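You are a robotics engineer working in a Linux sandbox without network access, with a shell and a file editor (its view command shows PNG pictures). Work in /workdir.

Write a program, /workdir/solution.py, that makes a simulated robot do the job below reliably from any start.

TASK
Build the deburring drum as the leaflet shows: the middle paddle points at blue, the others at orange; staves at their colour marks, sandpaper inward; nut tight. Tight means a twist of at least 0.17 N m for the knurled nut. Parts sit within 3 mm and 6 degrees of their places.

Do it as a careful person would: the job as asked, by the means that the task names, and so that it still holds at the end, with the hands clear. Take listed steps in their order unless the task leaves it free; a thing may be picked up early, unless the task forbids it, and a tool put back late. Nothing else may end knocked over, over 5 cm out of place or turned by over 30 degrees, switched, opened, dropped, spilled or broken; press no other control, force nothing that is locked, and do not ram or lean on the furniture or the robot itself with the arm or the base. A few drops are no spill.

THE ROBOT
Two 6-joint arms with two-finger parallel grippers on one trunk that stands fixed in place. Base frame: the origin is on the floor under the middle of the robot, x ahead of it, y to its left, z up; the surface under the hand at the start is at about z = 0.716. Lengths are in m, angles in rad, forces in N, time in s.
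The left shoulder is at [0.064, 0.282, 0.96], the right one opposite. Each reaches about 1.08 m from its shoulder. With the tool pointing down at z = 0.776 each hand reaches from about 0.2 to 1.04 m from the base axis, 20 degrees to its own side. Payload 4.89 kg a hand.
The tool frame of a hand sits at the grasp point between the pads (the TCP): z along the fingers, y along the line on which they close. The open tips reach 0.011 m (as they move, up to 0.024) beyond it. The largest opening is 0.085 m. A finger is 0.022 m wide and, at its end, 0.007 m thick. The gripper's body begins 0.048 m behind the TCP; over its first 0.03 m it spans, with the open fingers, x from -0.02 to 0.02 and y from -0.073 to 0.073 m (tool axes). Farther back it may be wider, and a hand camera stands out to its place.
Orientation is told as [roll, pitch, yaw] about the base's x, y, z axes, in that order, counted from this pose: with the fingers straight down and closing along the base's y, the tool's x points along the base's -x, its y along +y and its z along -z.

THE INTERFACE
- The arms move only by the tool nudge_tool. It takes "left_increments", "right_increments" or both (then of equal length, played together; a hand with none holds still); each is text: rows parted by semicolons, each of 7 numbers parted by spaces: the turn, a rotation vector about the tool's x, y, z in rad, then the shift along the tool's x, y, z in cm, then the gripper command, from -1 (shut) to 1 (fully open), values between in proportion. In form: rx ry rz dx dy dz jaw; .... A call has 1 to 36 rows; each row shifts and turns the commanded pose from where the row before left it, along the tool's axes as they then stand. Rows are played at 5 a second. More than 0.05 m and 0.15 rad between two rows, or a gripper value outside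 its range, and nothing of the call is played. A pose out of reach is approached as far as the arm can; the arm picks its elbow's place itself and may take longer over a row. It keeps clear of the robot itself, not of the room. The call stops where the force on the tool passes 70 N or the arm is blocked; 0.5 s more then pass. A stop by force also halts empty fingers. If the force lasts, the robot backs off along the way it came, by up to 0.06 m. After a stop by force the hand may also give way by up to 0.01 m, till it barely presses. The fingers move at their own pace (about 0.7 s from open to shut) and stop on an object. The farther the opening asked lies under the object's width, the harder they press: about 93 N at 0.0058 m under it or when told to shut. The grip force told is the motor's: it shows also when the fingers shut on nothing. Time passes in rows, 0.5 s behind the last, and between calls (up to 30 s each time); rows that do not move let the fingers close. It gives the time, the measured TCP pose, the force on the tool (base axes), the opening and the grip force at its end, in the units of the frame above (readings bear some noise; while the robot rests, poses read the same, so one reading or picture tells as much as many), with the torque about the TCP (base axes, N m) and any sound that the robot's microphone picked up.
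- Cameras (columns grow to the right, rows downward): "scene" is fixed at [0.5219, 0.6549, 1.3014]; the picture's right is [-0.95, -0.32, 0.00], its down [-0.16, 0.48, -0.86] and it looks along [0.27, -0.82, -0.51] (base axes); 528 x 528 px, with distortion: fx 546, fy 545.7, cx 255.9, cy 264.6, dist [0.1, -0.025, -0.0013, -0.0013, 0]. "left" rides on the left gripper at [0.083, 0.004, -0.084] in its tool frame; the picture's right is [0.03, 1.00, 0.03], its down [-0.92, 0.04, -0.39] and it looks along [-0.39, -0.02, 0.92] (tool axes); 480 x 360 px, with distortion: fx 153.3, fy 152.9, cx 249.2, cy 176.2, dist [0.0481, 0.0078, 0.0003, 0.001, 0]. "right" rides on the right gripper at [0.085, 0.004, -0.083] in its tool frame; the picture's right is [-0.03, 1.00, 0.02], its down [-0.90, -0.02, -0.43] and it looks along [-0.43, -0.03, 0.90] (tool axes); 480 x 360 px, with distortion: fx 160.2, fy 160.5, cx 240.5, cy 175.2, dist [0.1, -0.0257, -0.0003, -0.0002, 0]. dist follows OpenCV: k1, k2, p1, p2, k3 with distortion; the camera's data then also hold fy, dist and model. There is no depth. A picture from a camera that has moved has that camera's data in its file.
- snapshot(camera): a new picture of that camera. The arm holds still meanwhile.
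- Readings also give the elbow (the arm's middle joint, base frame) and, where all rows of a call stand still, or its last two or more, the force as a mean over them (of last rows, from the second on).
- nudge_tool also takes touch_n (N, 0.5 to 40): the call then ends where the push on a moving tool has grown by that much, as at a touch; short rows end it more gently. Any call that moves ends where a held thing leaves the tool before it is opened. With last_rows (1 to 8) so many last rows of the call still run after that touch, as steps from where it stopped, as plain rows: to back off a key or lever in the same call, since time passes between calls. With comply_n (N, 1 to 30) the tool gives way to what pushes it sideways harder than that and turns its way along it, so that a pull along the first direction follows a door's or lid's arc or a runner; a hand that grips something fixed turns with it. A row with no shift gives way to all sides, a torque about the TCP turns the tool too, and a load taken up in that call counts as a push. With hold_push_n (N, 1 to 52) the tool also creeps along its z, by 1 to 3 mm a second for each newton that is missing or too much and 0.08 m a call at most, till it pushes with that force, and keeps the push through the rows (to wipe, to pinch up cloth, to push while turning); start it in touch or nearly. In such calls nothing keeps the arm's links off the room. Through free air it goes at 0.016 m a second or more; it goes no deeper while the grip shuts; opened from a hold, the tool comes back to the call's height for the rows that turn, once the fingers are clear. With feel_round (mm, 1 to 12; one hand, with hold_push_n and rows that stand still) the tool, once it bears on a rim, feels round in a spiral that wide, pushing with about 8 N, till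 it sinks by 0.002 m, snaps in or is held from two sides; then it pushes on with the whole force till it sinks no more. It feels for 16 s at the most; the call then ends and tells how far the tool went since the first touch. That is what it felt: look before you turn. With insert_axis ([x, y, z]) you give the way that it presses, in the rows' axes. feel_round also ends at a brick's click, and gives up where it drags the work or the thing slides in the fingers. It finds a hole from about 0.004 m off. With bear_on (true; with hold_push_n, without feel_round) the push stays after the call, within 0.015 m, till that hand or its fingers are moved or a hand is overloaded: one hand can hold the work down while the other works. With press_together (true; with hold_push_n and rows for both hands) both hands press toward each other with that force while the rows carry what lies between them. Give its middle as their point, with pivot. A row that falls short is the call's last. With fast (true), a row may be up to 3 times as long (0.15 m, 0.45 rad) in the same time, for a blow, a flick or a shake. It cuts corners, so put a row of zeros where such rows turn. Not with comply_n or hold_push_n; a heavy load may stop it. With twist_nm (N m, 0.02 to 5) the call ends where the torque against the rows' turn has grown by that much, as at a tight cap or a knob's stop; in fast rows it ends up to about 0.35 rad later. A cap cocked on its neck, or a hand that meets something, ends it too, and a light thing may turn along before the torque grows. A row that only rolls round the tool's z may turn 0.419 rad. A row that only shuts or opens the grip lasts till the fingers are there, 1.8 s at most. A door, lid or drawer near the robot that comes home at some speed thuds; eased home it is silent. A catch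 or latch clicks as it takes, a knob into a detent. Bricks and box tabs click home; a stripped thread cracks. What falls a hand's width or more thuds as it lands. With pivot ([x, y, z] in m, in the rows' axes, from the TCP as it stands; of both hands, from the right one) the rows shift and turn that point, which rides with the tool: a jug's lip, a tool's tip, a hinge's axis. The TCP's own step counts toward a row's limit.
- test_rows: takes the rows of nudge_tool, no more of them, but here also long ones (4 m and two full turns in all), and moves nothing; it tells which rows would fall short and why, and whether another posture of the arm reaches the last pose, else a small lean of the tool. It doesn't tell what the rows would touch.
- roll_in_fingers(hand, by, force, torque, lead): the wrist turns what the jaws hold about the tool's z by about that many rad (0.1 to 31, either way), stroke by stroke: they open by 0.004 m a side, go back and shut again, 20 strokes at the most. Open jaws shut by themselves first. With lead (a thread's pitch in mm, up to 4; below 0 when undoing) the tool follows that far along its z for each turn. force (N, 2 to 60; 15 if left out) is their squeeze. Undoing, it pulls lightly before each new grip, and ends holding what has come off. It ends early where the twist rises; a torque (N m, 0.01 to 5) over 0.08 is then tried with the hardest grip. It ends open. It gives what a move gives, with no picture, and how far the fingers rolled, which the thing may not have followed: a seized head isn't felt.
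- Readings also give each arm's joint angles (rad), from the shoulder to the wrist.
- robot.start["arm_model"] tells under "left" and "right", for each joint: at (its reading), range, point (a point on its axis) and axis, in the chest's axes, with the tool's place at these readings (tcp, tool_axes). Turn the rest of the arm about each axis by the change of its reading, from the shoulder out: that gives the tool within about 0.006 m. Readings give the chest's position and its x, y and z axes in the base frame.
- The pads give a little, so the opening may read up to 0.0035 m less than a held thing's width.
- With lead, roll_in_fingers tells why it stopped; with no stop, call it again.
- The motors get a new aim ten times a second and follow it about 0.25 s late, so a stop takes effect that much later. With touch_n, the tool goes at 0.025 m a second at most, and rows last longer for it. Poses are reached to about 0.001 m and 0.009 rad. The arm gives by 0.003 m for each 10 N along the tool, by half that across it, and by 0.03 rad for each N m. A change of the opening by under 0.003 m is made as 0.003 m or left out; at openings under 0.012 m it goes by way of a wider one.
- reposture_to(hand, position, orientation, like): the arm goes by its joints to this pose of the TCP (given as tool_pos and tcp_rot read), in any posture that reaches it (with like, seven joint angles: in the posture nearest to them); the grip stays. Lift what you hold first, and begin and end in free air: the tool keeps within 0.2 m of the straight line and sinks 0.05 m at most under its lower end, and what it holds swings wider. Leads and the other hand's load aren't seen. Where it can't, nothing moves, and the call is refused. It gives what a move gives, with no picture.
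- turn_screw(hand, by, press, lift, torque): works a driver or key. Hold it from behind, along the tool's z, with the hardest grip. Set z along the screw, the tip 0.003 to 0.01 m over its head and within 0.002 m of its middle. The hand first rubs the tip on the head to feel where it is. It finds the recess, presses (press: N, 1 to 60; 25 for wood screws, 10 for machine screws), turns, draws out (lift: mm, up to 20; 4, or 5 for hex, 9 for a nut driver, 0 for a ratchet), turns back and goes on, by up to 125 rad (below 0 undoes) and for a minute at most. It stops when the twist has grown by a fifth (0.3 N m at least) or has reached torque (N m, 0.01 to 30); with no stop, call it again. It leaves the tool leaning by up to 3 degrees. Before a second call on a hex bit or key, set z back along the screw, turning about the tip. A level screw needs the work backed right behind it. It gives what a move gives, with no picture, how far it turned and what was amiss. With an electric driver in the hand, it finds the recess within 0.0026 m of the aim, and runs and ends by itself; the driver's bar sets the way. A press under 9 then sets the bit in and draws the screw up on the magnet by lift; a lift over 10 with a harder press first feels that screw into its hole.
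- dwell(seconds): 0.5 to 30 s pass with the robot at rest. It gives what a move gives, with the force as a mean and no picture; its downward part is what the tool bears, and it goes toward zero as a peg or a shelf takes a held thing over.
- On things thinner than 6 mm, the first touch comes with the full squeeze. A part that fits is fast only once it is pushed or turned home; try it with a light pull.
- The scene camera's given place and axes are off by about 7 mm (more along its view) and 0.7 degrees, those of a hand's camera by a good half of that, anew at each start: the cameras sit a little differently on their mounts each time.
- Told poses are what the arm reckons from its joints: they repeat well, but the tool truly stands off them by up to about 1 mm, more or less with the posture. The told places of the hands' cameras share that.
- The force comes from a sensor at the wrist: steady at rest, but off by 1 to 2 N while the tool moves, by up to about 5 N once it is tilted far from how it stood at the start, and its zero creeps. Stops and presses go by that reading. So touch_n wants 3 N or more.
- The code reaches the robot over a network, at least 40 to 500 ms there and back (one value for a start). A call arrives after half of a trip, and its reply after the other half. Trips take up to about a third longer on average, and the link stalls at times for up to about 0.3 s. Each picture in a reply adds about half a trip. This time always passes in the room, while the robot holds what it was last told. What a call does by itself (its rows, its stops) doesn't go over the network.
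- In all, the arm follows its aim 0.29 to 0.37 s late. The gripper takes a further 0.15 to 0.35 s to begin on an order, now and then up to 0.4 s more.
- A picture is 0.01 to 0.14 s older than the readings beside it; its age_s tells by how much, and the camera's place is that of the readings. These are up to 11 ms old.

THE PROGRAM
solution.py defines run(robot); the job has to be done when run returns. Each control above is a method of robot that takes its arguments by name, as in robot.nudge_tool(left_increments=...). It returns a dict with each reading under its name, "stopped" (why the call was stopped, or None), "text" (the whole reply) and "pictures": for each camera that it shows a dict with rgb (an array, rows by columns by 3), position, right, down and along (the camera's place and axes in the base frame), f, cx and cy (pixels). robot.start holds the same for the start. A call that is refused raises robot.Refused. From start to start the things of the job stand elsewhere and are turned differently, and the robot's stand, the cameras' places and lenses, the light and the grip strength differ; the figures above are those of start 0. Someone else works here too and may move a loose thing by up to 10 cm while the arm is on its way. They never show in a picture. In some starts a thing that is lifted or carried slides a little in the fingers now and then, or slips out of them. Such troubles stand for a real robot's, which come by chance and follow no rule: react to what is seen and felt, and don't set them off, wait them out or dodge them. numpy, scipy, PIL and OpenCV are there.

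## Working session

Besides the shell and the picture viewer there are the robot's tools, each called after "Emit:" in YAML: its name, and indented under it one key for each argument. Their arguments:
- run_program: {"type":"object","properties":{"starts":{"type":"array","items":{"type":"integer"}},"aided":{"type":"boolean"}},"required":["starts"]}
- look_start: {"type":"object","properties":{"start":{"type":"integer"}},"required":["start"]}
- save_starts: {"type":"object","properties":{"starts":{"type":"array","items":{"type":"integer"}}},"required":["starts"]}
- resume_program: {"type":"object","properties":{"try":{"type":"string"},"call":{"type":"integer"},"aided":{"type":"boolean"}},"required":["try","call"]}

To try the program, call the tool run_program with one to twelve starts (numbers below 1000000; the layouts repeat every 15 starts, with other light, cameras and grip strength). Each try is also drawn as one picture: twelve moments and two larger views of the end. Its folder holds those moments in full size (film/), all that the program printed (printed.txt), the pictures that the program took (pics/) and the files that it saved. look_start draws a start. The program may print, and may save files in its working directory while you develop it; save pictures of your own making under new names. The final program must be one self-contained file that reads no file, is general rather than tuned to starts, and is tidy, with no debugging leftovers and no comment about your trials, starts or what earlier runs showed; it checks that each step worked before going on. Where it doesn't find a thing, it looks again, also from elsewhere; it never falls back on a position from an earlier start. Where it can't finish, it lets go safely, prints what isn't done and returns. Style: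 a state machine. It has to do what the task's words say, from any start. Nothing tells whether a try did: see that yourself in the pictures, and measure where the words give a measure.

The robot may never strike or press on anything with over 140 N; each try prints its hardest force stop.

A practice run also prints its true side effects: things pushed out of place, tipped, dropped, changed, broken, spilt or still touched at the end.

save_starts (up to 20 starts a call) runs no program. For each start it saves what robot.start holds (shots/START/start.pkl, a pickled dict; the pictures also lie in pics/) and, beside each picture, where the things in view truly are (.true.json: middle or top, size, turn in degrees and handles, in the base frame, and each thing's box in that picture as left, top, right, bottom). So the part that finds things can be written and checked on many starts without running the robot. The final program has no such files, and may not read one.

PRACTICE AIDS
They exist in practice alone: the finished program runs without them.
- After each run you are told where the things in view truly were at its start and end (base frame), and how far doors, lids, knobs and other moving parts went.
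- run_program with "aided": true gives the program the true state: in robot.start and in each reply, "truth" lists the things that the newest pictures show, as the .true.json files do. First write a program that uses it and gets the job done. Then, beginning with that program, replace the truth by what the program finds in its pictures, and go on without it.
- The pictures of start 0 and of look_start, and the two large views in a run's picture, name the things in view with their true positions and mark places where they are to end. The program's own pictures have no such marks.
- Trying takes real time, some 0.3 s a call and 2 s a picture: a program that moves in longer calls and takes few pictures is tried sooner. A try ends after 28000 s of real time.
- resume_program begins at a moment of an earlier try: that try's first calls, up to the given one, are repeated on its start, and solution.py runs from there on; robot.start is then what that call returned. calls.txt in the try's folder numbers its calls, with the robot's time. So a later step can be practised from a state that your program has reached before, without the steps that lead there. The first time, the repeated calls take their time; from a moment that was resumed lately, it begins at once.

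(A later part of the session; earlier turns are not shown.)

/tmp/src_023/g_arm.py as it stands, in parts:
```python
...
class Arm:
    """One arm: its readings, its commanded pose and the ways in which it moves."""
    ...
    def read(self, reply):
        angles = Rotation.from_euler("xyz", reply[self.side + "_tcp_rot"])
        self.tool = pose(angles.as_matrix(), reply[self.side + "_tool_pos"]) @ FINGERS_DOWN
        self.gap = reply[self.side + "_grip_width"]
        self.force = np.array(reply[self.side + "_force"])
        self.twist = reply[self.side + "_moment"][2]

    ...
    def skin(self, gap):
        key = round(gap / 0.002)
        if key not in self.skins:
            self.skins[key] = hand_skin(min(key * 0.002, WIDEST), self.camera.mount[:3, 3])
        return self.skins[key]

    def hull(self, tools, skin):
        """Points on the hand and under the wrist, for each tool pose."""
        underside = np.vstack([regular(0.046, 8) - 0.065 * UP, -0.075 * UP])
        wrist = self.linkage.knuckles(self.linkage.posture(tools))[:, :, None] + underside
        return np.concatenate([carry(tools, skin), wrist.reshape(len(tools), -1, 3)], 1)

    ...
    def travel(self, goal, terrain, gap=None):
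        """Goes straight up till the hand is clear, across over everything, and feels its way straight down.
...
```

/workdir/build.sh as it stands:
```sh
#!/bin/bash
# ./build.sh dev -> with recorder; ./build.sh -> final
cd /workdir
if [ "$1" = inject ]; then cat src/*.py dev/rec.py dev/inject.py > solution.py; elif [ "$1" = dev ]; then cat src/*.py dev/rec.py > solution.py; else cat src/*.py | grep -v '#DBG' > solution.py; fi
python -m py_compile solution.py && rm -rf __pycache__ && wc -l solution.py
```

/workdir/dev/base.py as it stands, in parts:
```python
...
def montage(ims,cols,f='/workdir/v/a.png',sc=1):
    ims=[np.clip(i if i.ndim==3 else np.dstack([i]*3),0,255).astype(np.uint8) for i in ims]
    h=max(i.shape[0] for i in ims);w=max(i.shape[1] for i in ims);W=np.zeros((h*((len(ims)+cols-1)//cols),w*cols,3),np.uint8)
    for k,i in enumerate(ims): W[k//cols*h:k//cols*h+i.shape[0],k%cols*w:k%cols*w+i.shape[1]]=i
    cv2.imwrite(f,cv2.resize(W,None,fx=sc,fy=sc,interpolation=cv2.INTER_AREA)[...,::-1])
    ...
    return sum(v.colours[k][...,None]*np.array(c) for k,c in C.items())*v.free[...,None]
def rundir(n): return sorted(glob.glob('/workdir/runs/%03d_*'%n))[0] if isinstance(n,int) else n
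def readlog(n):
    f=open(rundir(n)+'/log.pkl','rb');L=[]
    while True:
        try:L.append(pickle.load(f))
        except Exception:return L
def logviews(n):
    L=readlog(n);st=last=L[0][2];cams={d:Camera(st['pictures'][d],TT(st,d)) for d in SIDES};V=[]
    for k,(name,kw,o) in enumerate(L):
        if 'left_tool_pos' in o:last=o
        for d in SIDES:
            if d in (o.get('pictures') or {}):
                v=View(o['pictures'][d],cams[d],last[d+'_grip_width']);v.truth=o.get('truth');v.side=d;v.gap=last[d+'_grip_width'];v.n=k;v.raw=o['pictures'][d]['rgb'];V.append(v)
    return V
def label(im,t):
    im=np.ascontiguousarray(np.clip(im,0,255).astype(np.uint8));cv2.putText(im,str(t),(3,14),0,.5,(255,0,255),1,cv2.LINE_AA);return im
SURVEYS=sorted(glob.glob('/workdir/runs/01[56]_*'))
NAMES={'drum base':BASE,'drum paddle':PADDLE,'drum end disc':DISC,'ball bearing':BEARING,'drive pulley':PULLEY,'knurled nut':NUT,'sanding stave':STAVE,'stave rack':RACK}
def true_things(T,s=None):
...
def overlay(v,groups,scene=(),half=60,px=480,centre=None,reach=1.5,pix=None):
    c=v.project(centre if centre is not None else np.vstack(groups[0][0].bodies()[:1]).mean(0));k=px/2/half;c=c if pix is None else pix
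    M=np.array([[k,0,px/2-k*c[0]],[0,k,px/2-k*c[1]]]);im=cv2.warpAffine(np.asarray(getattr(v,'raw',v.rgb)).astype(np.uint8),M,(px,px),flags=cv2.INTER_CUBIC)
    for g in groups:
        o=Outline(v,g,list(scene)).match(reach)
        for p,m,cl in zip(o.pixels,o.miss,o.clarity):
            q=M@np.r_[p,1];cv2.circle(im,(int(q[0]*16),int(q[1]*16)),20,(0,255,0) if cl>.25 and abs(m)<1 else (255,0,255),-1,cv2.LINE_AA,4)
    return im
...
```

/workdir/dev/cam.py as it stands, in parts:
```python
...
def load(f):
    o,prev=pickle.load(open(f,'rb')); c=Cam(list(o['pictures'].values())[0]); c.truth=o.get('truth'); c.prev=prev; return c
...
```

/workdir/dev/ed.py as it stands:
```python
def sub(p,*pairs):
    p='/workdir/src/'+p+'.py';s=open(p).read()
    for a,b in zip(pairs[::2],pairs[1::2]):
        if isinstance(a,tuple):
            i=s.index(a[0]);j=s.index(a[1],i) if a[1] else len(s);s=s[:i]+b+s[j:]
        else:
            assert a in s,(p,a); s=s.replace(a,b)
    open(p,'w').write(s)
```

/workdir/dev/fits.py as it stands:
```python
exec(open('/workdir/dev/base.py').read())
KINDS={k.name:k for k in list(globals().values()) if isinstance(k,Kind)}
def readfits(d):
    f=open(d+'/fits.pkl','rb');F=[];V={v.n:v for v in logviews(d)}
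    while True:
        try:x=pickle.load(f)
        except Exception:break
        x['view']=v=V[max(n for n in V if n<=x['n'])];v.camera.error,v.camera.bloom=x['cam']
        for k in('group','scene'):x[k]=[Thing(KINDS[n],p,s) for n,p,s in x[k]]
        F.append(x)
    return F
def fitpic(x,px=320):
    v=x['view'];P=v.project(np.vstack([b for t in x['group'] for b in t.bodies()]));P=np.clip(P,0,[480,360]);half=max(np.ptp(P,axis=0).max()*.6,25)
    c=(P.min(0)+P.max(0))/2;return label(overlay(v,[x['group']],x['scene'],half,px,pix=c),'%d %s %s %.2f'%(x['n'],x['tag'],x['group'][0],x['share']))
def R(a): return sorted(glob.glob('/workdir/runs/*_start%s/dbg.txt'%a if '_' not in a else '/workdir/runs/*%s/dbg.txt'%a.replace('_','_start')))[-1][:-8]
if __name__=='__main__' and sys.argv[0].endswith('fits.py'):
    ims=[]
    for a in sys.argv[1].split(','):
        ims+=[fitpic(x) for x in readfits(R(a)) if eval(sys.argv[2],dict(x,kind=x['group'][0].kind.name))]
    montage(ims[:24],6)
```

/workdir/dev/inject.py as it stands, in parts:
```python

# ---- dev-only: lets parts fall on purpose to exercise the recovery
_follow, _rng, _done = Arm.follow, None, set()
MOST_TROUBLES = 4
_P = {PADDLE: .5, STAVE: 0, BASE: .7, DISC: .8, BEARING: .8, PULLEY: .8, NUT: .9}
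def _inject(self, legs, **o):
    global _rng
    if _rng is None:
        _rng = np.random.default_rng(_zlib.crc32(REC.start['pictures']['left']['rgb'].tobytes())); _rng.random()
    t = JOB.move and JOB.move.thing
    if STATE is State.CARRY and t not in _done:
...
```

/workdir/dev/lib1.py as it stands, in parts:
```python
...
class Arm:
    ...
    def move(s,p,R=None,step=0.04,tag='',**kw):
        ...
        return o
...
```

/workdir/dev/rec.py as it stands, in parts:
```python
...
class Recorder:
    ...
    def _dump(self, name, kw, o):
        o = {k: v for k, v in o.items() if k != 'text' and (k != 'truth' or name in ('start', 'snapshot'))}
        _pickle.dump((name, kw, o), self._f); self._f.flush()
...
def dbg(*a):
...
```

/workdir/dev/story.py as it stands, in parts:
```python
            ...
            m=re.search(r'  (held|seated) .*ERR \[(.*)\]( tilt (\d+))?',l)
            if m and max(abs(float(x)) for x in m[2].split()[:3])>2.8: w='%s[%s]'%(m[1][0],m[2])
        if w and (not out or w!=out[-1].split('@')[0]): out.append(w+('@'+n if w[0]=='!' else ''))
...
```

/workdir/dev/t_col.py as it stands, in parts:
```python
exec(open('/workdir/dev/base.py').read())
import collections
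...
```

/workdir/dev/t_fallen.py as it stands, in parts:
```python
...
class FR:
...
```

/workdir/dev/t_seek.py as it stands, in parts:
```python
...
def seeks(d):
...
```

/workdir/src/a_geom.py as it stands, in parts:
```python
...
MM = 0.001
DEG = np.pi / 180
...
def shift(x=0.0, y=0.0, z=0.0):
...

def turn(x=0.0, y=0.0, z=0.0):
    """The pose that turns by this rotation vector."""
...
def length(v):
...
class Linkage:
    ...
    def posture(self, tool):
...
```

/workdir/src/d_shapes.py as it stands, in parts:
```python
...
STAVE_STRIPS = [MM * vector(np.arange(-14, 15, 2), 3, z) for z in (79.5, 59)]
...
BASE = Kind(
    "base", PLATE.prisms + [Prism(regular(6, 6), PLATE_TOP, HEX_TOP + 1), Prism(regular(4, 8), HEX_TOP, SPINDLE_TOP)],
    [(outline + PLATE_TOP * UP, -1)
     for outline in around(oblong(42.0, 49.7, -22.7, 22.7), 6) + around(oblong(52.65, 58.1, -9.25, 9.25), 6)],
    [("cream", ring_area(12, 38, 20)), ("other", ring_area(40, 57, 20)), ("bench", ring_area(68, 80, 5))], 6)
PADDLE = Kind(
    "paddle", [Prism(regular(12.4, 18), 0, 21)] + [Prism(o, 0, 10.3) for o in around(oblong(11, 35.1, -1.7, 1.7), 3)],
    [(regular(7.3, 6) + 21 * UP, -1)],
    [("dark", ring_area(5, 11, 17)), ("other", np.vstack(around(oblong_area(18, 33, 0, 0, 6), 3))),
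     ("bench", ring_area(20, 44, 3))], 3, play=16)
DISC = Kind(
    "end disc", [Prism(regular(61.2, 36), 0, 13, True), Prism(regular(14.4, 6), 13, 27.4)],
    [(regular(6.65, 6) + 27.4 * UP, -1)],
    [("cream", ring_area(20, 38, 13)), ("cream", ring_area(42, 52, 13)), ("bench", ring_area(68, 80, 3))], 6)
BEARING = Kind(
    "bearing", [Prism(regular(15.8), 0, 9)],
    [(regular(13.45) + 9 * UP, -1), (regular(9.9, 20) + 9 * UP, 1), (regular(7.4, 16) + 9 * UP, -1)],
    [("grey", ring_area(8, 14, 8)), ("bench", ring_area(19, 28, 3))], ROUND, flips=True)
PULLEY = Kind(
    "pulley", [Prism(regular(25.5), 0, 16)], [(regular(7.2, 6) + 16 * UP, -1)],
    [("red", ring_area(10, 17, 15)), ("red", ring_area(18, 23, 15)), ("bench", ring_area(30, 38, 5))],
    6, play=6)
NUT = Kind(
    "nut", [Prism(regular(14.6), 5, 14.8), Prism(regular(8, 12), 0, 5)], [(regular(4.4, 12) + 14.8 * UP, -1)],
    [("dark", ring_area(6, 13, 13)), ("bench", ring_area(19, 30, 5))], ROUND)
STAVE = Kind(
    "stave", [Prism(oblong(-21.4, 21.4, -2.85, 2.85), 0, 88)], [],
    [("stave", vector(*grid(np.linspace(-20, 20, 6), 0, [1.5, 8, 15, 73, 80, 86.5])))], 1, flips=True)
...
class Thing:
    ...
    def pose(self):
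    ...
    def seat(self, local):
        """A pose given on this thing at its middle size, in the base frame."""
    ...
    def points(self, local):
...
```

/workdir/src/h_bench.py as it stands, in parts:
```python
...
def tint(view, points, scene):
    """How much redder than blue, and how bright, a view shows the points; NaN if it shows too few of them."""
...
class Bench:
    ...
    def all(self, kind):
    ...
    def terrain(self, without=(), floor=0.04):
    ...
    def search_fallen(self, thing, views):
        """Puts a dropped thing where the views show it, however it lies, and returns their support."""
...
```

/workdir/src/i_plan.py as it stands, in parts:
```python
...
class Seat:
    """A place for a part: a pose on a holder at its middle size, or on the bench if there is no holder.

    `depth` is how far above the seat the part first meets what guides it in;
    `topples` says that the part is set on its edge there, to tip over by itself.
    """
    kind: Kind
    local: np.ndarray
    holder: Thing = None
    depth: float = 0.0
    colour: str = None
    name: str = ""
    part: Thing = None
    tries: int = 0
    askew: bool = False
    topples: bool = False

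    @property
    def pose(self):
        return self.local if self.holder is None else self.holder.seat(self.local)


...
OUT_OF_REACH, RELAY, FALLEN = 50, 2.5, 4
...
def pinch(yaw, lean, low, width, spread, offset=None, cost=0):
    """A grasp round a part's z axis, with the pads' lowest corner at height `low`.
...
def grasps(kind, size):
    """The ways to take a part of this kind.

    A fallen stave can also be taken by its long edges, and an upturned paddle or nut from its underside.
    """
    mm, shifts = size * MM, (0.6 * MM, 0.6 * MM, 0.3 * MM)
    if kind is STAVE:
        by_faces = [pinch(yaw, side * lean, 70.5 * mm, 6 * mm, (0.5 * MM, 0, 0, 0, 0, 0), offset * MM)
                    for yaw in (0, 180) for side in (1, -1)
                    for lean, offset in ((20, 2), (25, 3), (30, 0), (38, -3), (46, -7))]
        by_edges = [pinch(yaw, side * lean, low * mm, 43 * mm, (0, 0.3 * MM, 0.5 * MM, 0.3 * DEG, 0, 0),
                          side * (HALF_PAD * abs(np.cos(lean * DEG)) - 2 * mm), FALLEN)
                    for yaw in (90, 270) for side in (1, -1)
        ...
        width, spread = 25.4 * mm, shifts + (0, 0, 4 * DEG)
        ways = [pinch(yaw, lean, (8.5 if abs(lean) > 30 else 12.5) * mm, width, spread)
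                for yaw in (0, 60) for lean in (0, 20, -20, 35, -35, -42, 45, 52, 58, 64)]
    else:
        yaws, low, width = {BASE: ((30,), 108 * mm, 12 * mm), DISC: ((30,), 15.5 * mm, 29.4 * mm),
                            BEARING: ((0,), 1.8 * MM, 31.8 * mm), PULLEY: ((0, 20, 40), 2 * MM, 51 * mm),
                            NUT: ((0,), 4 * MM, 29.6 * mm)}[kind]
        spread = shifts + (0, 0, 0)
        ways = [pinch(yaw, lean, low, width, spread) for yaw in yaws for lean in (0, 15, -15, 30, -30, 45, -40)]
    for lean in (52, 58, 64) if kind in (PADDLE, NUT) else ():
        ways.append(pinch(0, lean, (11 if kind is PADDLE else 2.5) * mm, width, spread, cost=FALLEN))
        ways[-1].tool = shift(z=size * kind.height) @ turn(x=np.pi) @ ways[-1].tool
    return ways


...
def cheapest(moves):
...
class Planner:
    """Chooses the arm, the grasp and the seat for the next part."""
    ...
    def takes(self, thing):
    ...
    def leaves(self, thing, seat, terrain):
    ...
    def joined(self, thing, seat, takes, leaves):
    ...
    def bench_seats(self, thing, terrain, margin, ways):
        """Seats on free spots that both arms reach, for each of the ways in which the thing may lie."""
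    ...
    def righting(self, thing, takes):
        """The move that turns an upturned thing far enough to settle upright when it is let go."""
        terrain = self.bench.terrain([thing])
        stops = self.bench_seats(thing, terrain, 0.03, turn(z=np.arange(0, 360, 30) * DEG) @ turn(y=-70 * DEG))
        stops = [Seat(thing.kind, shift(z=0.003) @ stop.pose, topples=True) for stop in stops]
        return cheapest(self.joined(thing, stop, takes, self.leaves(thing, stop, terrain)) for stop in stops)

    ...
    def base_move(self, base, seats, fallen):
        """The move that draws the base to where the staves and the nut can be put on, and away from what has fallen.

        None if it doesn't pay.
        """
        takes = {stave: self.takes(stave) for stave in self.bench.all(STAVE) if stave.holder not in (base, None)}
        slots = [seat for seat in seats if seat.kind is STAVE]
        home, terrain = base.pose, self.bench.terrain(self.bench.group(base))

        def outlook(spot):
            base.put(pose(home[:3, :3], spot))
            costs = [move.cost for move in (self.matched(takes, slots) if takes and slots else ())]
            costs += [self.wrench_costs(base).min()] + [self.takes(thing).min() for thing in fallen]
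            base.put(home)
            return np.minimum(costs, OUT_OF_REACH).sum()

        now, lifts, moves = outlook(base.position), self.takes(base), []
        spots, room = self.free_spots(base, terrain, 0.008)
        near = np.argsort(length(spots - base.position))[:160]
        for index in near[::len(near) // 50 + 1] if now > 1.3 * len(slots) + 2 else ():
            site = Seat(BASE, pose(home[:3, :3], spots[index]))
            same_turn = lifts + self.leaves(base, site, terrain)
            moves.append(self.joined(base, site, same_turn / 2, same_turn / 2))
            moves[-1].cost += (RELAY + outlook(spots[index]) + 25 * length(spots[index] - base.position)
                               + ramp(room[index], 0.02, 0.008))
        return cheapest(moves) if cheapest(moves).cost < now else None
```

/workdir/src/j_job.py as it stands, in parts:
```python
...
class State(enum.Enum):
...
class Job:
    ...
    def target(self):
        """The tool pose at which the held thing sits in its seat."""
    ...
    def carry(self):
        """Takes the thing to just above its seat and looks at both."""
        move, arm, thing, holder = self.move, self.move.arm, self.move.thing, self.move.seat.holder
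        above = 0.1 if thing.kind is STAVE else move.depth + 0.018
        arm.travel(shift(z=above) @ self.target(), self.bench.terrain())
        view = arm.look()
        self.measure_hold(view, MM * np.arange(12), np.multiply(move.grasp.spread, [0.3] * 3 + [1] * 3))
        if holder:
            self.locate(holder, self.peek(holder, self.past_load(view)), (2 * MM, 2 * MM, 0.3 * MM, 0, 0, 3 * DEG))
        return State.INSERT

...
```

```bash
cd /workdir && python dev/story.py 27
```

```text
027_59: paR52 paR35 
    inj@57 f.84/t0 paR35 BAR15c10 stL38 stR38 stL38 stL-30 STL20 stR46 diR15 
    inj@262 f.95/t0 f.96/t0 diR15 beR15 
    inj@314 f.96/t0 f.93/t0 beR0 puR0 nuR15 
    inj@377 f.75/t0 f.84/t0 nuR30 | The drum is built and its nut is tight.
027_60: !too few pictures show base where it was@28 paR45 
    inj@68 f.86/t0 f.84/t0 paR45 paR35 
    inj@133 f.73/t0 f.76/t0 paR35 BAR15c10 
    inj@182 stL25 stL46 stL-38 <sunk 2.4> stL46 !(left hand): held thing left tool@251 f.79/t4/e4 f.95/t4 stL38 stR30 h[0.6 1.1 3.1 0.3] stL-30 h[0.6 -0.6 9.9 0.4] <sunk 9.9> diR15 beL30 
    inj@362 f.96/t0 beR15 puR-15 
    inj@409 f.93/t0 f.94/t0 puR15 <sunk 0.1> !pulley does not come to rest in its seat@465 puR15 !(right hand): held thing left tool@487 f.97/t0 puR15 nuR15 
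    inj@533 f.88/t0/e999 f.85/t0/e999 nuR15 | The drum is built and its nut is tight.
027_63: paR45 paR35 
    inj@55 f.83/t0 f.87/t0 paR35 stR30 stR38 stL38 stL30 stR38 diR0 
    inj@226 f.94/t0 f.97/t0 diR0 !end disc is not where it was@251 f.95/t0 f.97/t0 diR0 beR0 
    inj@294 f.94/t0 f.97/t0 beR0 puR0 
    inj@340 f.95/t0 f.97/t0 puR0 nuR0 
    inj@386 f.56/t90/e15 f.69/t90/e81 BAR0 !fingers met something above base@413 f.57/t90/e103 f.57/t90 nuR0 <sunk 3.7> s[1.7 1.4 -5.6 -0.0] | The drum is built and its nut is tight.
027_65: paR45 paL35 
    inj@75 f.34/t0/e155 f.15/t0/e192 f.16/t0/e191 !not found: paddle@121 f.52/t0/e40 f.74/t0 paL35 BAL15c8 
    inj@168 stL38 stL30 stL38 diR-30 
    inj@286 f.98/t0 diR-30 beL30 
    inj@333 f.97/t0 f.98/t0 beL15 puL15 nuR30 
    inj@398 f.92/t0 f.79/t0 nuL15 | The drum is built and its nut is tight.
027_67: paR52 paR35 
    inj@60 f.73/t0 paR35 
    inj@107 f.74/t0 f.71/t0 paL45 stL25 stR38 stL30 stL25 stR25 stR38 diR0 beR0 puR0 nuR0 
    inj@310 f.81/t0 f.82/t0 nuR0 | The drum is built and its nut is tight.
027_68: !too few pictures show base where it was@28 paR45 
    inj@68 f.79/t0 f.88/t0 paR45 paL35 
    inj@117 f.73/t0 f.79/t0 paL35 
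    inj@166 f.72/t0/e999 f.73/t0/e999 PAR-122c5 h[-16.1 -3.1 -1.2 -59.2] h[6.0 -0.0 3.5 31.0] f.81/t0/e999 f.87/t0/e999 PAR-122c5 h[13.4 -8.5 -1.2 59.7] h[-4.7 -2.9 -7.9 0.2] f.73/t0/e999 f.79/t0/e999 PAR-122c5 h[-13.7 -8.2 -0.9 -59.8] h[5.6 0.6 2.9 47.5] f.80/t0/e999 f.85/t0/e999 PAR-122c6 h[13.1 -8.0 -1.1 -59.8] h[-4.7 -3.3 -7.9 19.1] f.81/t180/e16 f.86/t180/e16 PAR-122c5 h[-14.0 -7.8 -1.0 59.7] h[3.2 5.2 3.9 -10.2] f.81/t180/e16 f.86/t180/e16 PAR-122c6 h[-0.1 15.3 -1.0 60.0] h[-5.0 -2.2 -7.9 -18.8] f.80/t0/e999 f.87/t0/e999 PAR-122c5 h[-14.6 -8.3 -0.8 60.0] h[3.0 5.4 3.3 -10.9] f.81/t180/e16 f.83/t180/e16 PAR-122c14 h[-0.6 16.1 -1.2 -59.9] h[-5.4 -3.1 -7.7 0.3] f.78/t180/e17 f.84/t180/e16 PAR-122c5 h[-14.1 -8.9 -1.0 59.8] h[2.5 4.6 2.8 -10.2] f.78/t180/e15 f.82/t180/e15 PAR-122c6 h[0.1 15.8 -1.1 -59.8] h[-5.0 -3.0 -7.3 0.4] f.80/t0/e999 f.84/t0/e999 PAR-122c5 h[-14.8 -8.9 -1.0 -59.7] h[2.8 5.3 3.8 -29.0] f.69/t180/e16 f.85/t180/e16 PAR-122c6 h[-0.5 15.6 -1.0 -59.8] h[5.9 -0.4 3.0 30.0] f.77/t0/e999 f.83/t0/e999 PAR-122c5 h[13.0 -8.1 -1.2 -59.1] h[-4.5 -2. | Not done: the upper paddle is not on; the ora
027_69: !too few pictures show base where it was@32 paL35 
    inj@75 f.81/t0 f.82/t0 paL35 paR35 
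    inj@125 f.84/t0 f.77/t0 paR35 paL35 
    inj@175 f.77/t0 f.79/t0 paR35 BAR0c10 stR46 stR25 s[2.2 -1.3 3.2 -0.1] stR25 stR46 stR25 diR0 beR0 
    inj@355 f.12/t0/e135 f.18/t0/e140 f.32/t0/e154 beR0 puR0 
    inj@409 f.94/t0 f.97/t0 puR0 <sunk 0.2> nuR0 
    inj@465 f.90/t90 f.87/t90 BAR0c8 !fingers met something above base@491 BAR0c8 !fingers met something above base@498 BAR0c8 !fingers met something above base@505 | Not done: the nut is not on; the nut is not t
027_70: paL35 
    inj@39 f.86/t90/e11 paL35 h[9.0 0.1 -7.7 28.7] paL35 
    inj@88 f.54/t22/e7 f.76/t22 paR52 paR35 BAL-15c10 
    inj@155 stL38 stL-30 stL46 stL38 stL46 stL25 diR-30 
    inj@266 f.36/t180/e27 f.73/t180/e14 diR-30 !fingers did not close on end disc@293 diR-30 !fingers did not close on end disc@303 diR-30 !fingers did not close on end disc@313 | Not done: the end disc is not on; the bearing
```

```bash
cd /workdir && export OMP_NUM_THREADS=1 OPENBLAS_NUM_THREADS=1 && cat > /tmp/t5.py <<'EOF'
exec(open('/workdir/dev/base.py').read())
def it(d):
    f=open(d+'/log.pkl','rb');k=0
    while True:
        try:yield (k,*pickle.load(f));k+=1
        except EOFError:return
for a in ('027_start60','027_start68','027_start69','025_start53'):
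    h=[]
    for k,n,kw,o in it('/workdir/runs/'+a):
        if k>40:break
        for t in o.get('truth') or []:
            if t['name']=='drum base' and (not h or length(np.subtract(h[-1][1],t['centre']))>.002):h.append((k,t['centre']))
    print(a,h)
for k,n,kw,o in it('/workdir/runs/027_start63'):
    for t in o.get('truth') or []:
        if t['name']=='knurled nut' and 420<k<460:print(k,t['centre'],t['tilt'],end=';')
ims=[];print()
for k,n,kw,o in it('/workdir/runs/027_start68'):
    if k>215:break
    if k>186 and n=='snapshot':
        ims.append(label(o['pictures'][kw['camera']]['rgb'][100:340,120:360],k));print(k,[(t['centre'],t['yaw'],t['tilt']) for t in o['truth'] if t['name']=='drum paddle' and t['tilt']])
montage(ims[:6],3,sc=1.6)
EOF
python /tmp/t5.py; sed -n '/^\[\(18[6-9]\|19.\|20[0-8]\) /p' runs/027_start68/dbg.txt | grep -v cand | cut -c1-140
```

```text
027_start60 [(0, [0.857, -0.079, 0.789]), (7, [0.91, -0.039, 0.789])]
027_start68 [(0, [0.873, 0.065, 0.806]), (7, [0.825, 0.112, 0.806])]
027_start69 [(0, [0.816, -0.273, 0.788]), (11, [0.831, -0.208, 0.788])]
025_start53 [(0, [0.873, 0.065, 0.806]), (7, [0.857, 0.127, 0.806]), (11, [0.854, 0.104, 0.806])]
421 [0.691, -0.228, 0.836] 90;423 [0.691, -0.228, 0.836] 90;425 [0.691, -0.228, 0.836] 90;427 [0.691, -0.228, 0.836] 90;429 [0.691, -0.228, 0.836] 90;431 [0.691, -0.228, 0.836] 90;433 [0.691, -0.228, 0.836] 90;436 [0.691, -0.228, 0.836] 90;439 [0.691, -0.227, 0.836] 90;442 [0.737, -0.21, 0.901] 28;
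188 []
192 []
195 [([0.702, 0.192, 0.74], 98.0, 180)]
199 [([0.77, -0.03, 0.767], -29.0, 70)]
205 []
207 []
209 []
211 []
213 []
215 []
[188 544]   NOTE fallen paddle 0.73 [0.0 0.0 0.0 0.0 0.0 0.0] 
[188 544] FIND
[188 544] MOVE paddle ->  right lean -122 cost 5.0 cpu 59
[192 564]   locate paddle 0.89 [-0.3 -0.5 0.0 0.0 -0.0 0.2] 
[195 571]   held paddle 0.80 [0.2 0.1 -0.1 -0.0 -0.0 -0.4] ERR [-16.1 -3.1 -1.2 -59.2] tilt 180
[199 584]   held paddle 0.82 [0.1 -0.2 0.2 -0.0 0.0 0.6] ERR [6.0 -0.0 3.5 31.0] tilt 70
[201 592] try high -2.6 [-0.118  0.742] [-1.  -0.1  0.7]
[201 592] RELEASE
[205 598] SEEK
```

View /workdir/v/a.png

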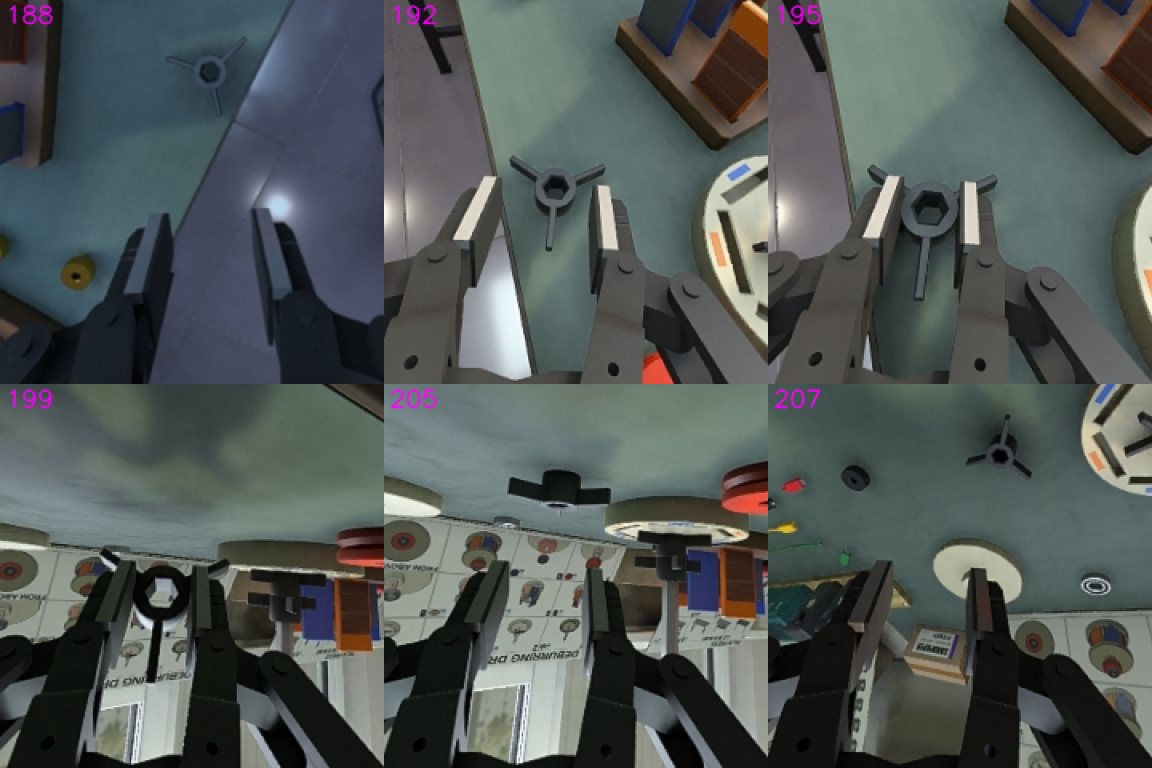

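```bash
cd /workdir && export OMP_NUM_THREADS=1 OPENBLAS_NUM_THREADS=1 && cat > /tmp/t4.py <<'EOF'
exec(open('/workdir/dev/t_fallen.py').read())
for s in (0,1,5):
  st=pickle.load(open(f'/workdir/shots/{s}/start.pkl','rb'));a=Arm(FR(st),'left');out=[]
  for k in (PADDLE,NUT):
    for tilt in (-45,-50,-55,-60,-65):
        g=grasps(k,1.)[-1];w=turn(y=tilt*DEG);w=shift(z=-carry(w,k.corners)[:,2].min())@w
        out.append(carry(w@g.tool,a.skin(g.width+.008))[:,2].min()/MM)
  print(np.round(out,1))
for lean in (64,68,72,76):
    t=shift(.75,.2,.72)@pinch(180,lean,.011,.025,0).tool
    print(lean,a.hull(t[None],a.skin(.04))[0,:,2].min()-.72,a.hull(t[None],a.skin(.04))[0,-36:,2].min()-.72,a.linkage.posture(t))
EOF
python /tmp/t4.py; python dev/t_seek.py 70:288,70:280,65:89,69:369 | cut -c1-150; grep -n "NOTE fallen" runs/027_start70/dbg.txt runs/027_start65/dbg.txt runs/027_start69/dbg.txt | cut -d: -f3 | cut -c1-40 | tr '\n' ';'
```

```text
[-50.9 -38.4 -25.5 -12.4   0.7 -56.1 -43.6 -30.8 -17.8  -4.6]
[-49.7 -37.7 -25.3 -12.7  -0.1 -54.9 -42.9 -30.6 -18.1  -5.4]
[-44.9 -32.9 -20.7  -8.2   4.2 -50.  -38.2 -26.  -13.6  -1.1]
64 -0.027009227386971424 -0.027009227386971424 [-0.182  0.444 -0.192  1.11   0.164 -3.061]
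68 -0.046562989714712066 -0.046562989714712066 [-0.185  0.442 -0.211  1.181  0.172 -3.072]
72 -0.06620039531299327 -0.06620039531299327 [-0.188  0.442 -0.231  1.251  0.179 -3.083]
76 -0.08582128789725307 -0.08582128789725307 [-0.19   0.444 -0.251  1.322  0.185 -3.095]
70 288 end disc share 0.73 side 0.0 err [ 0.1  0.3 13.8] tilt 0 180 from [-9. 25.  0.] 4.3s
70 280 end disc share 0.35 side 0.0 err [  9.3 -25.6   0. ] tilt 5 180 from [ 113. -187. -163.] 3.6s
65 89 paddle share 0.51 side 0.0 err [ 25.9  40.7 -49.8] tilt 98 0 from [   4.   -8. -109.] 5.0s
69 369 bearing share 0.12 side 0.0 err [ 54.3 119.4 113.7] tilt 34 0 from [ -62. -103. -163.] 7.0s
994 MB
[53 134]   NOTE fallen paddle 0.86 [0.0 ;[61 151]   NOTE fallen paddle 0.86 [0.0 ;[102 259]   NOTE fallen paddle 0.54 [0.0;[110 280]   NOTE fallen paddle 0.76 [0.0;[280 702]   NOTE fallen end disc 0.36 [0;[288 723]   NOTE fallen end disc 0.73 [0;[89 230]   NOTE fallen paddle 0.34 [0.0 ;[97 249]   NOTE fallen paddle 0.15 [0.0 ;[105 272]   NOTE fallen paddle 0.16 [0.0;[133 338]   NOTE fallen paddle 0.52 [0.0;[141 361]   NOTE fallen paddle 0.74 [0.0;[300 746]   NOTE fallen end disc 0.98 [0;[308 765]   NOTE fallen end disc 0.98 [0;[347 867]   NOTE fallen bearing 0.97 [0.;[355 893]   NOTE fallen bearing 0.98 [0.;[412 1034]   NOTE fallen nut 0.92 [0.0 0;[420 1054]   NOTE fallen nut 0.79 [0.0 0;[90 252]   NOTE fallen paddle 0.81 [0.0 ;[98 275]   NOTE fallen paddle 0.82 [0.0 ;[139 382]   NOTE fallen paddle 0.84 [0.0;[147 408]   NOTE fallen paddle 0.77 [0.0;[190 532]   NOTE fallen paddle 0.77 [0.0;[198 558]   NOTE fallen paddle 0.79 [0.0;[369 987]   NOTE fallen bearing 0.12 [0.;[377 1005]   NOTE fallen bearing 0.18 [0;[385 1023]   NOTE fallen bearing 0.32 [0;[423 1114]   NOTE fallen pulley 0.94 [0.;[431 1134]   NOTE fallen pulley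 0.97 [0.;[479 1247]   NOTE fallen nut 0.90 [0.0 0;[487 1268]   NOTE fallen nut 0.87 [0.0 0;
```

```bash
cd /workdir && export OMP_NUM_THREADS=1 OPENBLAS_NUM_THREADS=1 && cat > /tmp/e1.py <<'EOF'
exec(open('/workdir/dev/ed.py').read())
sub('i_plan','turn(y=-70 * DEG))','turn(y=-56 * DEG))','shift(z=0.003) @ stop.pose, topples','shift(z=0.032) @ stop.pose, topples',
'`topples` says that the part is set on its edge there, to tip over by itself.','`topples` says that the part is let go tilted there, to settle by itself.',
'''        ways = [pinch(yaw, lean, low, width, spread) for yaw in yaws for lean in (0, 15, -15, 30, -30, 45, -40)]
''','''        ways = [pinch(yaw, lean, low, width, spread, cost=FALLEN * (lean > 45))
                for yaw in yaws for lean in (0, 15, -15, 30, -30, 45, -40) + (65, 80) * (kind is not BASE)]
''',
'''    A fallen stave can also be taken by its long edges, and an upturned paddle or nut from its underside.
''','''    Those that cost FALLEN are for a stave that lies flat, a part on its rim and an upturned paddle or nut.
''',
'''        None if it doesn't pay.
        """
''','''        None if it doesn't pay, or if the end disc covers the place where the spindle is gripped.
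        """
        if all(seat.kind is not DISC for seat in seats):
            return None
''')
sub('j_job','''        above = 0.1 if thing.kind is STAVE else move.depth + 0.018
        arm.travel(shift(z=above) @ self.target(), self.bench.terrain())
''','''        above = 0.1 if thing.kind is STAVE else 0 if move.seat.topples else move.depth + 0.018
        arm.travel(shift(z=above) @ self.target(), self.bench.terrain())
        if move.seat.topples:
            return State.RELEASE
''')
EOF
python /tmp/e1.py; cp dev/inject.py dev/inject_drop.py; cat >> dev/inject.py <<'EOF'
_P = dict.fromkeys(_P, 0); _next, _flipped = Planner.next_move, set()
def _flip(self, seats, placed, fallen):
    m = _next(self, seats, placed, fallen); t = m.thing
    if t and t.kind in (PADDLE, NUT, BEARING, PULLEY) and t.kind not in _flipped:
        _flipped.add(t.kind); T = self.bench.terrain([t]); tk = self.takes(t)
        ways = np.concatenate([turn(z=np.arange(0, 360, 30) * DEG) @ turn(y=s * {PADDLE: 105, NUT: 115}.get(t.kind, 90) * DEG) for s in (1, -1)])
        stops = [Seat(t.kind, shift(z=.035 if t.kind in (NUT, PADDLE) else .003) @ s.pose, topples=True) for s in self.bench_seats(t, T, .03, ways)]
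        f = cheapest(self.joined(t, s, tk, self.leaves(t, s, T)) for s in stops)
        if f.cost < 50: JOB.dropped.add(t); dbg('TROUBLE injected flip'); return f
    return m
Planner.next_move = _flip
EOF
./build.sh inject; rm -rf runs/01[7-9]_* runs/02[01]_*
```

```text
2185 solution.py
```

Emit:
run_program:
  starts: [71,72,73]
  aided: true

```text
start 71: the program ran to its end; ended at 795 s after 290 calls; force stops 0; side effects: none; picture: runs/028_start71/film.png
truly, at the start (base frame, m): drum base middle [0.82, 0.026, 0.801], turned -77.0 degrees; sanding stave middle [0.921, 0.215, 0.773], turned -126.0 degrees; sanding stave middle [0.839, 0.275, 0.773], turned 52.0 degrees; sanding stave middle [0.882, 0.335, 0.773], turned -126.0 degrees; sanding stave middle [0.965, 0.275, 0.773], turned -126.0 degrees; sanding stave middle [0.88, 0.245, 0.773], turned -126.0 degrees; sanding stave middle [0.924, 0.305, 0.773], turned 54.0 degrees; drum paddle middle [0.759, 0.282, 0.736], turned 39.0 degrees; drum paddle middle [0.707, 0.187, 0.736], turned 7.0 degrees; drum paddle middle [0.773, -0.114, 0.736], turned -109.0 degrees; drum end disc middle [0.88, -0.212, 0.739], turned -84.0 degrees; ball bearing middle [0.9, -0.079, 0.73], turned 61.0 degrees; drive pulley middle [0.65, -0.256, 0.733], turned 99.0 degrees; knurled nut middle [0.662, -0.077, 0.733], turned 8.0 degrees; thumb nut middle [0.686, 0.4, 0.733], turned -91.0 degrees; press punch middle [0.746, 0.446, 0.752], turned -75.0 degrees
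truly, at the end (base frame, m): drum base middle [0.823, 0.025, 0.801], turned -77.0 degrees; sanding stave middle [0.793, 0.057, 0.773], turned 43.0 degrees; sanding stave middle [0.779, 0.014, 0.773], turned 103.0 degrees; sanding stave middle [0.867, 0.035, 0.773], turned -77.0 degrees; sanding stave middle [0.836, 0.068, 0.773], turned -17.0 degrees; drum paddle middle [0.831, 0.026, 0.755], turned -77.0 degrees; drum end disc middle [0.823, 0.024, 0.822], turned -16.0 degrees; ball bearing middle [0.7, 0.107, 0.741], turned 119.0 degrees; drive pulley middle [0.65, -0.256, 0.733], turned 99.0 degrees; knurled nut middle [0.662, -0.077, 0.733], turned 8.0 degrees; thumb nut middle [0.686, 0.4, 0.733], turned -91.0 degrees; blue plug middle [0.651, -0.373, 0.73], turned 26.0 degrees

start 72: the program ran to its end; ended at 1417 s after 544 calls; force stops 0; side effects: none; picture: runs/028_start72/film.png
truly, at the start (base frame, m): drum base middle [0.833, 0.175, 0.794], turned 168.0 degrees; sanding stave middle [0.775, 0.359, 0.767], turned 113.0 degrees; sanding stave middle [0.683, 0.32, 0.767], turned 113.0 degrees; sanding stave middle [0.701, 0.406, 0.767], turned 113.0 degrees; sanding stave middle [0.729, 0.339, 0.767], turned 113.0 degrees; sanding stave middle [0.747, 0.426, 0.767], turned 113.0 degrees; sanding stave middle [0.655, 0.387, 0.767], turned 113.0 degrees; drum paddle middle [0.677, 0.189, 0.73], turned -104.0 degrees; drum paddle middle [0.764, -0.125, 0.73], turned 129.0 degrees; drum paddle middle [0.647, 0.019, 0.73], turned 90.0 degrees; drum end disc middle [0.839, -0.001, 0.734], turned 88.0 degrees; ball bearing middle [0.72, 0.002, 0.725], turned 6.0 degrees; drive pulley middle [0.593, 0.129, 0.728], turned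 -4.0 degrees; knurled nut middle [0.853, -0.102, 0.728], turned 165.0 degrees; press punch middle [0.594, 0.53, 0.745], turned -46.0 degrees; press punch middle [0.619, 0.554, 0.745], turned -46.0 degrees
truly, at the end (base frame, m): drum base middle [0.831, 0.171, 0.794], turned 158.0 degrees; sanding stave middle [0.815, 0.13, 0.767], turned 158.0 degrees; sanding stave middle [0.858, 0.136, 0.767], turned -142.0 degrees; sanding stave middle [0.788, 0.165, 0.767], turned 98.0 degrees; drum paddle middle [0.823, 0.17, 0.77], turned 98.0 degrees; drum end disc middle [0.831, 0.171, 0.815], turned 98.0 degrees; drive pulley middle [0.831, 0.171, 0.845], turned 154.0 degrees; knurled nut middle [0.831, 0.171, 0.86], turned 12.0 degrees; press punch middle [0.594, 0.53, 0.745], turned -46.0 degrees; press punch middle [0.619, 0.554, 0.745], turned -46.0 degrees; press punch middle [0.643, 0.578, 0.745], turned -46.0 degrees; punch holder middle [0.508, 0.723, 0.726], turned -97.0 degrees; punch rack middle [0.631, 0.566, 0.732], turned -46.0 degrees; press punch middle [0.668, 0.602, 0.745], turned -46.0 degrees; thumb nut middle [0.505, 0.438, 0.728], turned -41.0 degrees; press bed middle [0.604, 0.765, 0.779], turned -88.0 degrees

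start 73: the program ran to its end; ended at 1165 s after 443 calls; force stops 0; side effects: none; picture: runs/028_start73/film.png
truly, at the start (base frame, m): drum base middle [0.792, -0.202, 0.8], turned 179.0 degrees; sanding stave middle [0.772, -0.006, 0.772], turned 87.0 degrees; sanding stave middle [0.873, -0.011, 0.772], turned -93.0 degrees; sanding stave middle [0.87, -0.086, 0.772], turned -94.0 degrees; sanding stave middle [0.819, -0.083, 0.772], turned 87.0 degrees; sanding stave middle [0.768, -0.081, 0.772], turned -93.0 degrees; sanding stave middle [0.823, -0.009, 0.772], turned 87.0 degrees; drum paddle middle [0.635, 0.073, 0.735], turned -73.0 degrees; drum paddle middle [0.639, -0.087, 0.735], turned -92.0 degrees; drum paddle middle [0.66, -0.316, 0.735], turned 115.0 degrees; drum end disc middle [0.756, -0.415, 0.738], turned 147.0 degrees; ball bearing middle [0.555, -0.149, 0.729], turned 59.0 degrees; drive pulley middle [0.541, -0.244, 0.732], turned -88.0 degrees; knurled nut middle [0.551, -0.372, 0.732], turned 77.0 degrees; press punch middle [0.665, 0.247, 0.752], turned -94.0 degrees; press punch middle [0.703, 0.244, 0.752], turned -94.0 degrees
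truly, at the end (base frame, m): drum base middle [0.795, -0.201, 0.8], turned 160.0 degrees; sanding stave middle [0.78, -0.243, 0.772], turned 159.0 degrees; sanding stave middle [0.824, -0.235, 0.772], turned -140.0 degrees; sanding stave middle [0.839, -0.193, 0.772], turned -80.0 degrees; sanding stave middle [0.751, -0.208, 0.772], turned 100.0 degrees; sanding stave middle [0.766, -0.166, 0.772], turned 40.0 degrees; drum paddle middle [0.792, -0.208, 0.795], turned 160.0 degrees; drum paddle middle [0.787, -0.202, 0.775], turned 100.0 degrees; drum paddle middle [0.79, -0.195, 0.754], turned 40.0 degrees; drum end disc middle [0.795, -0.201, 0.821], turned 160.0 degrees; ball bearing middle [0.795, -0.201, 0.839], turned -152.0 degrees; drive pulley middle [0.795, -0.201, 0.851], turned -81.0 degrees; knurled nut middle [0.795, -0.201, 0.867], turned -120.0 degrees; blue plug middle [0.488, -0.628, 0.729], turned -12.0 degrees; red plug middle [0.497, -0.53, 0.729], turned 36.0 degrees; black plug middle [0.564, -0.601, 0.73], turned -9.0 degrees
```

```bash
cd /workdir && sed -i "s/if m and max(abs(float(x)) for x in m\[2\].split()\[:3\])>2.8:/if m and int(m[4] or 0)<20 and max(abs(float(x)) for x in m[2].split()[:3])>2.8:/" dev/story.py && python dev/story.py 28
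```

```text
028_71: 
    inj@31 PAL35 f.88/t0 f.85/t0 paL45 paL35 stL-38 stL25 stR46 stL38 stL25 stL-30 diR15 
    inj@237 BER45 f.82/t90 f.72/t90 beR45 !bearing is not where it was@271 beR45 !bearing is not where it was@277 beR45 !bearing is not where it was@283 beR45 !bearing is not where it was@289 | Not done: the bearing is not on; the pulley i
028_72: 
    inj@31 PAL45 f.85/t0 paL35 stL38 s[-0.5 -0.1 3.9 -1.3] stL46 stL-38 stL46 stL38 stL-30 !(left hand): held thing left tool@203 f.93/t0/e5 f.94/t0 f.96/t0 !dropped blue stave is nowhere to be seen@241 f.95/t0 f.89/t0 !dropped blue stave is nowhere to be seen@277 f.91/t0/e5 f.87/t0 f.93/t0 stL-30 diL15 
    inj@344 BER45 f.78/t90 f.73/t90 beL65c5 
    inj@394 PUL45 f.96/t90 puL-40 <sunk -0.2> 
    inj@455 NUR65c5 f.92/t0 f.85/t0 nuL0 | The drum is built and its nut is tight.
028_73: 
    inj@30 PAR45 f.83/t0 f.89/t0 paR52 paR35 stR38 stL38 stR38 stL38 stR38 diR0 
    inj@236 BER45 f.80/t90 f.76/t90 beR45 
    inj@281 PUR45 f.96/t90 f.95/t90 puR80c6 <sunk -0.7> 
    inj@345 NUR65c5 f.87/t180 f.74/t180 nuR0 | The drum is built and its nut is tight.
```

```bash
cd /workdir && export OMP_NUM_THREADS=1 OPENBLAS_NUM_THREADS=1 && grep "NOTE fallen" runs/028_start7[23]/dbg.txt | grep -E "stave|nut" | cut -d: -f2 | cut -c1-50,75-120;  cat > /tmp/t6.py <<'EOF'
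exec(open('/workdir/dev/t_seek.py').read())
d=R('72');V=logviews(d);ims=[]
for n,B,t,W,u in seeks(d):
    if t.kind is STAVE and 220<n<230:
        B.search_fallen(t,W);X=[v for v in V if n<v.n<=n+4]
        for v in X:
            c=[w.camera for w in W if w.side==v.side][0];v.camera=c
        print(t.pose.round(3),u)
        for v in W+X:
            for face in (1,-1):
                strips=[t.points(s*(1,face,1)) for s in STAVE_STRIPS];way=v.eye-strips[1].mean(0);f=face*(way@t.pose[:3,1])/length(way)**2
                if f>0:print(v.n,face,'%.1f'%f,np.round([tint(v,s,B.things) for s in strips],2).ravel())
            ims.append(label(overlay(v,[[t]],B.things,70,360),v.n))
montage(ims,3)
EOF
python /tmp/t6.py
```

```text
[217 558]   NOTE fallen blue stave 0.93 [0.0 0.0 0 -0.2 -4.8 -0.3]
[225 576]   NOTE fallen blue stave 0.94 [0.0 0.0 0 -0.3 -0.1 0.2]
[237 610]   NOTE fallen blue stave 0.96 [0.0 0.0 0 -0.3 -0.0 -179.8]
[253 640]   NOTE fallen blue stave 0.95 [0.0 0.0 0 -0.4 -0.1 0.2]
[261 661]   NOTE fallen blue stave 0.95 [0.0 0.0 0 -0.1 0.2 0.1]
[273 687]   NOTE fallen blue stave 0.89 [0.0 0.0 00 -0.8 -0.1 0.9]
[289 720]   NOTE fallen blue stave 0.91 [0.0 0.0 0 -0.1 -4.8 -179.5]
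[297 743]   NOTE fallen blue stave 0.87 [0.0 0.0 03 -0.8 0.2 0.9]
[309 767]   NOTE fallen blue stave 0.93 [0.0 0.0 0 0.1 -0.2 0.0]
[478 1236]   NOTE fallen nut 0.92 [0.0 0.0 0.0 0.0-0.8 -0.0]
[486 1256]   NOTE fallen nut 0.85 [0.0 0.0 0.0 0.0-0.8 0.0]
[367 965]   NOTE fallen nut 0.87 [0.0 0.0 0.0 0.0 -1.0 -0.0] tilt 180
[375 982]   NOTE fallen nut 0.74 [0.0 0.0 0.0 0.0 1.0 -0.0] tilt 180
[[-0.378  0.926  0.     0.684]
 [ 0.926  0.378  0.     0.32 ]
 [-0.     0.    -1.     0.809]
 [ 0.     0.     0.     1.   ]] {'name': 'sanding stave', 'centre': [0.683, 0.32, 0.767], 'size': [0.041, 0.006, 0.084], 'yaw': 112.0, 'tilt': 0, 'foot_top_z': [0.725, 0.809]}
219 -1 2.2 [  nan   nan -0.9   4.48]
221 1 0.3 [ nan  nan 0.04 4.71]
223 1 1.5 [  nan   nan -0.05  4.61]
225 -1 0.0 [  nan   nan -0.79  5.08]
227 -1 2.2 [  nan   nan -0.93  4.55]
229 1 2.2 [  nan   nan -0.04  4.65]
```

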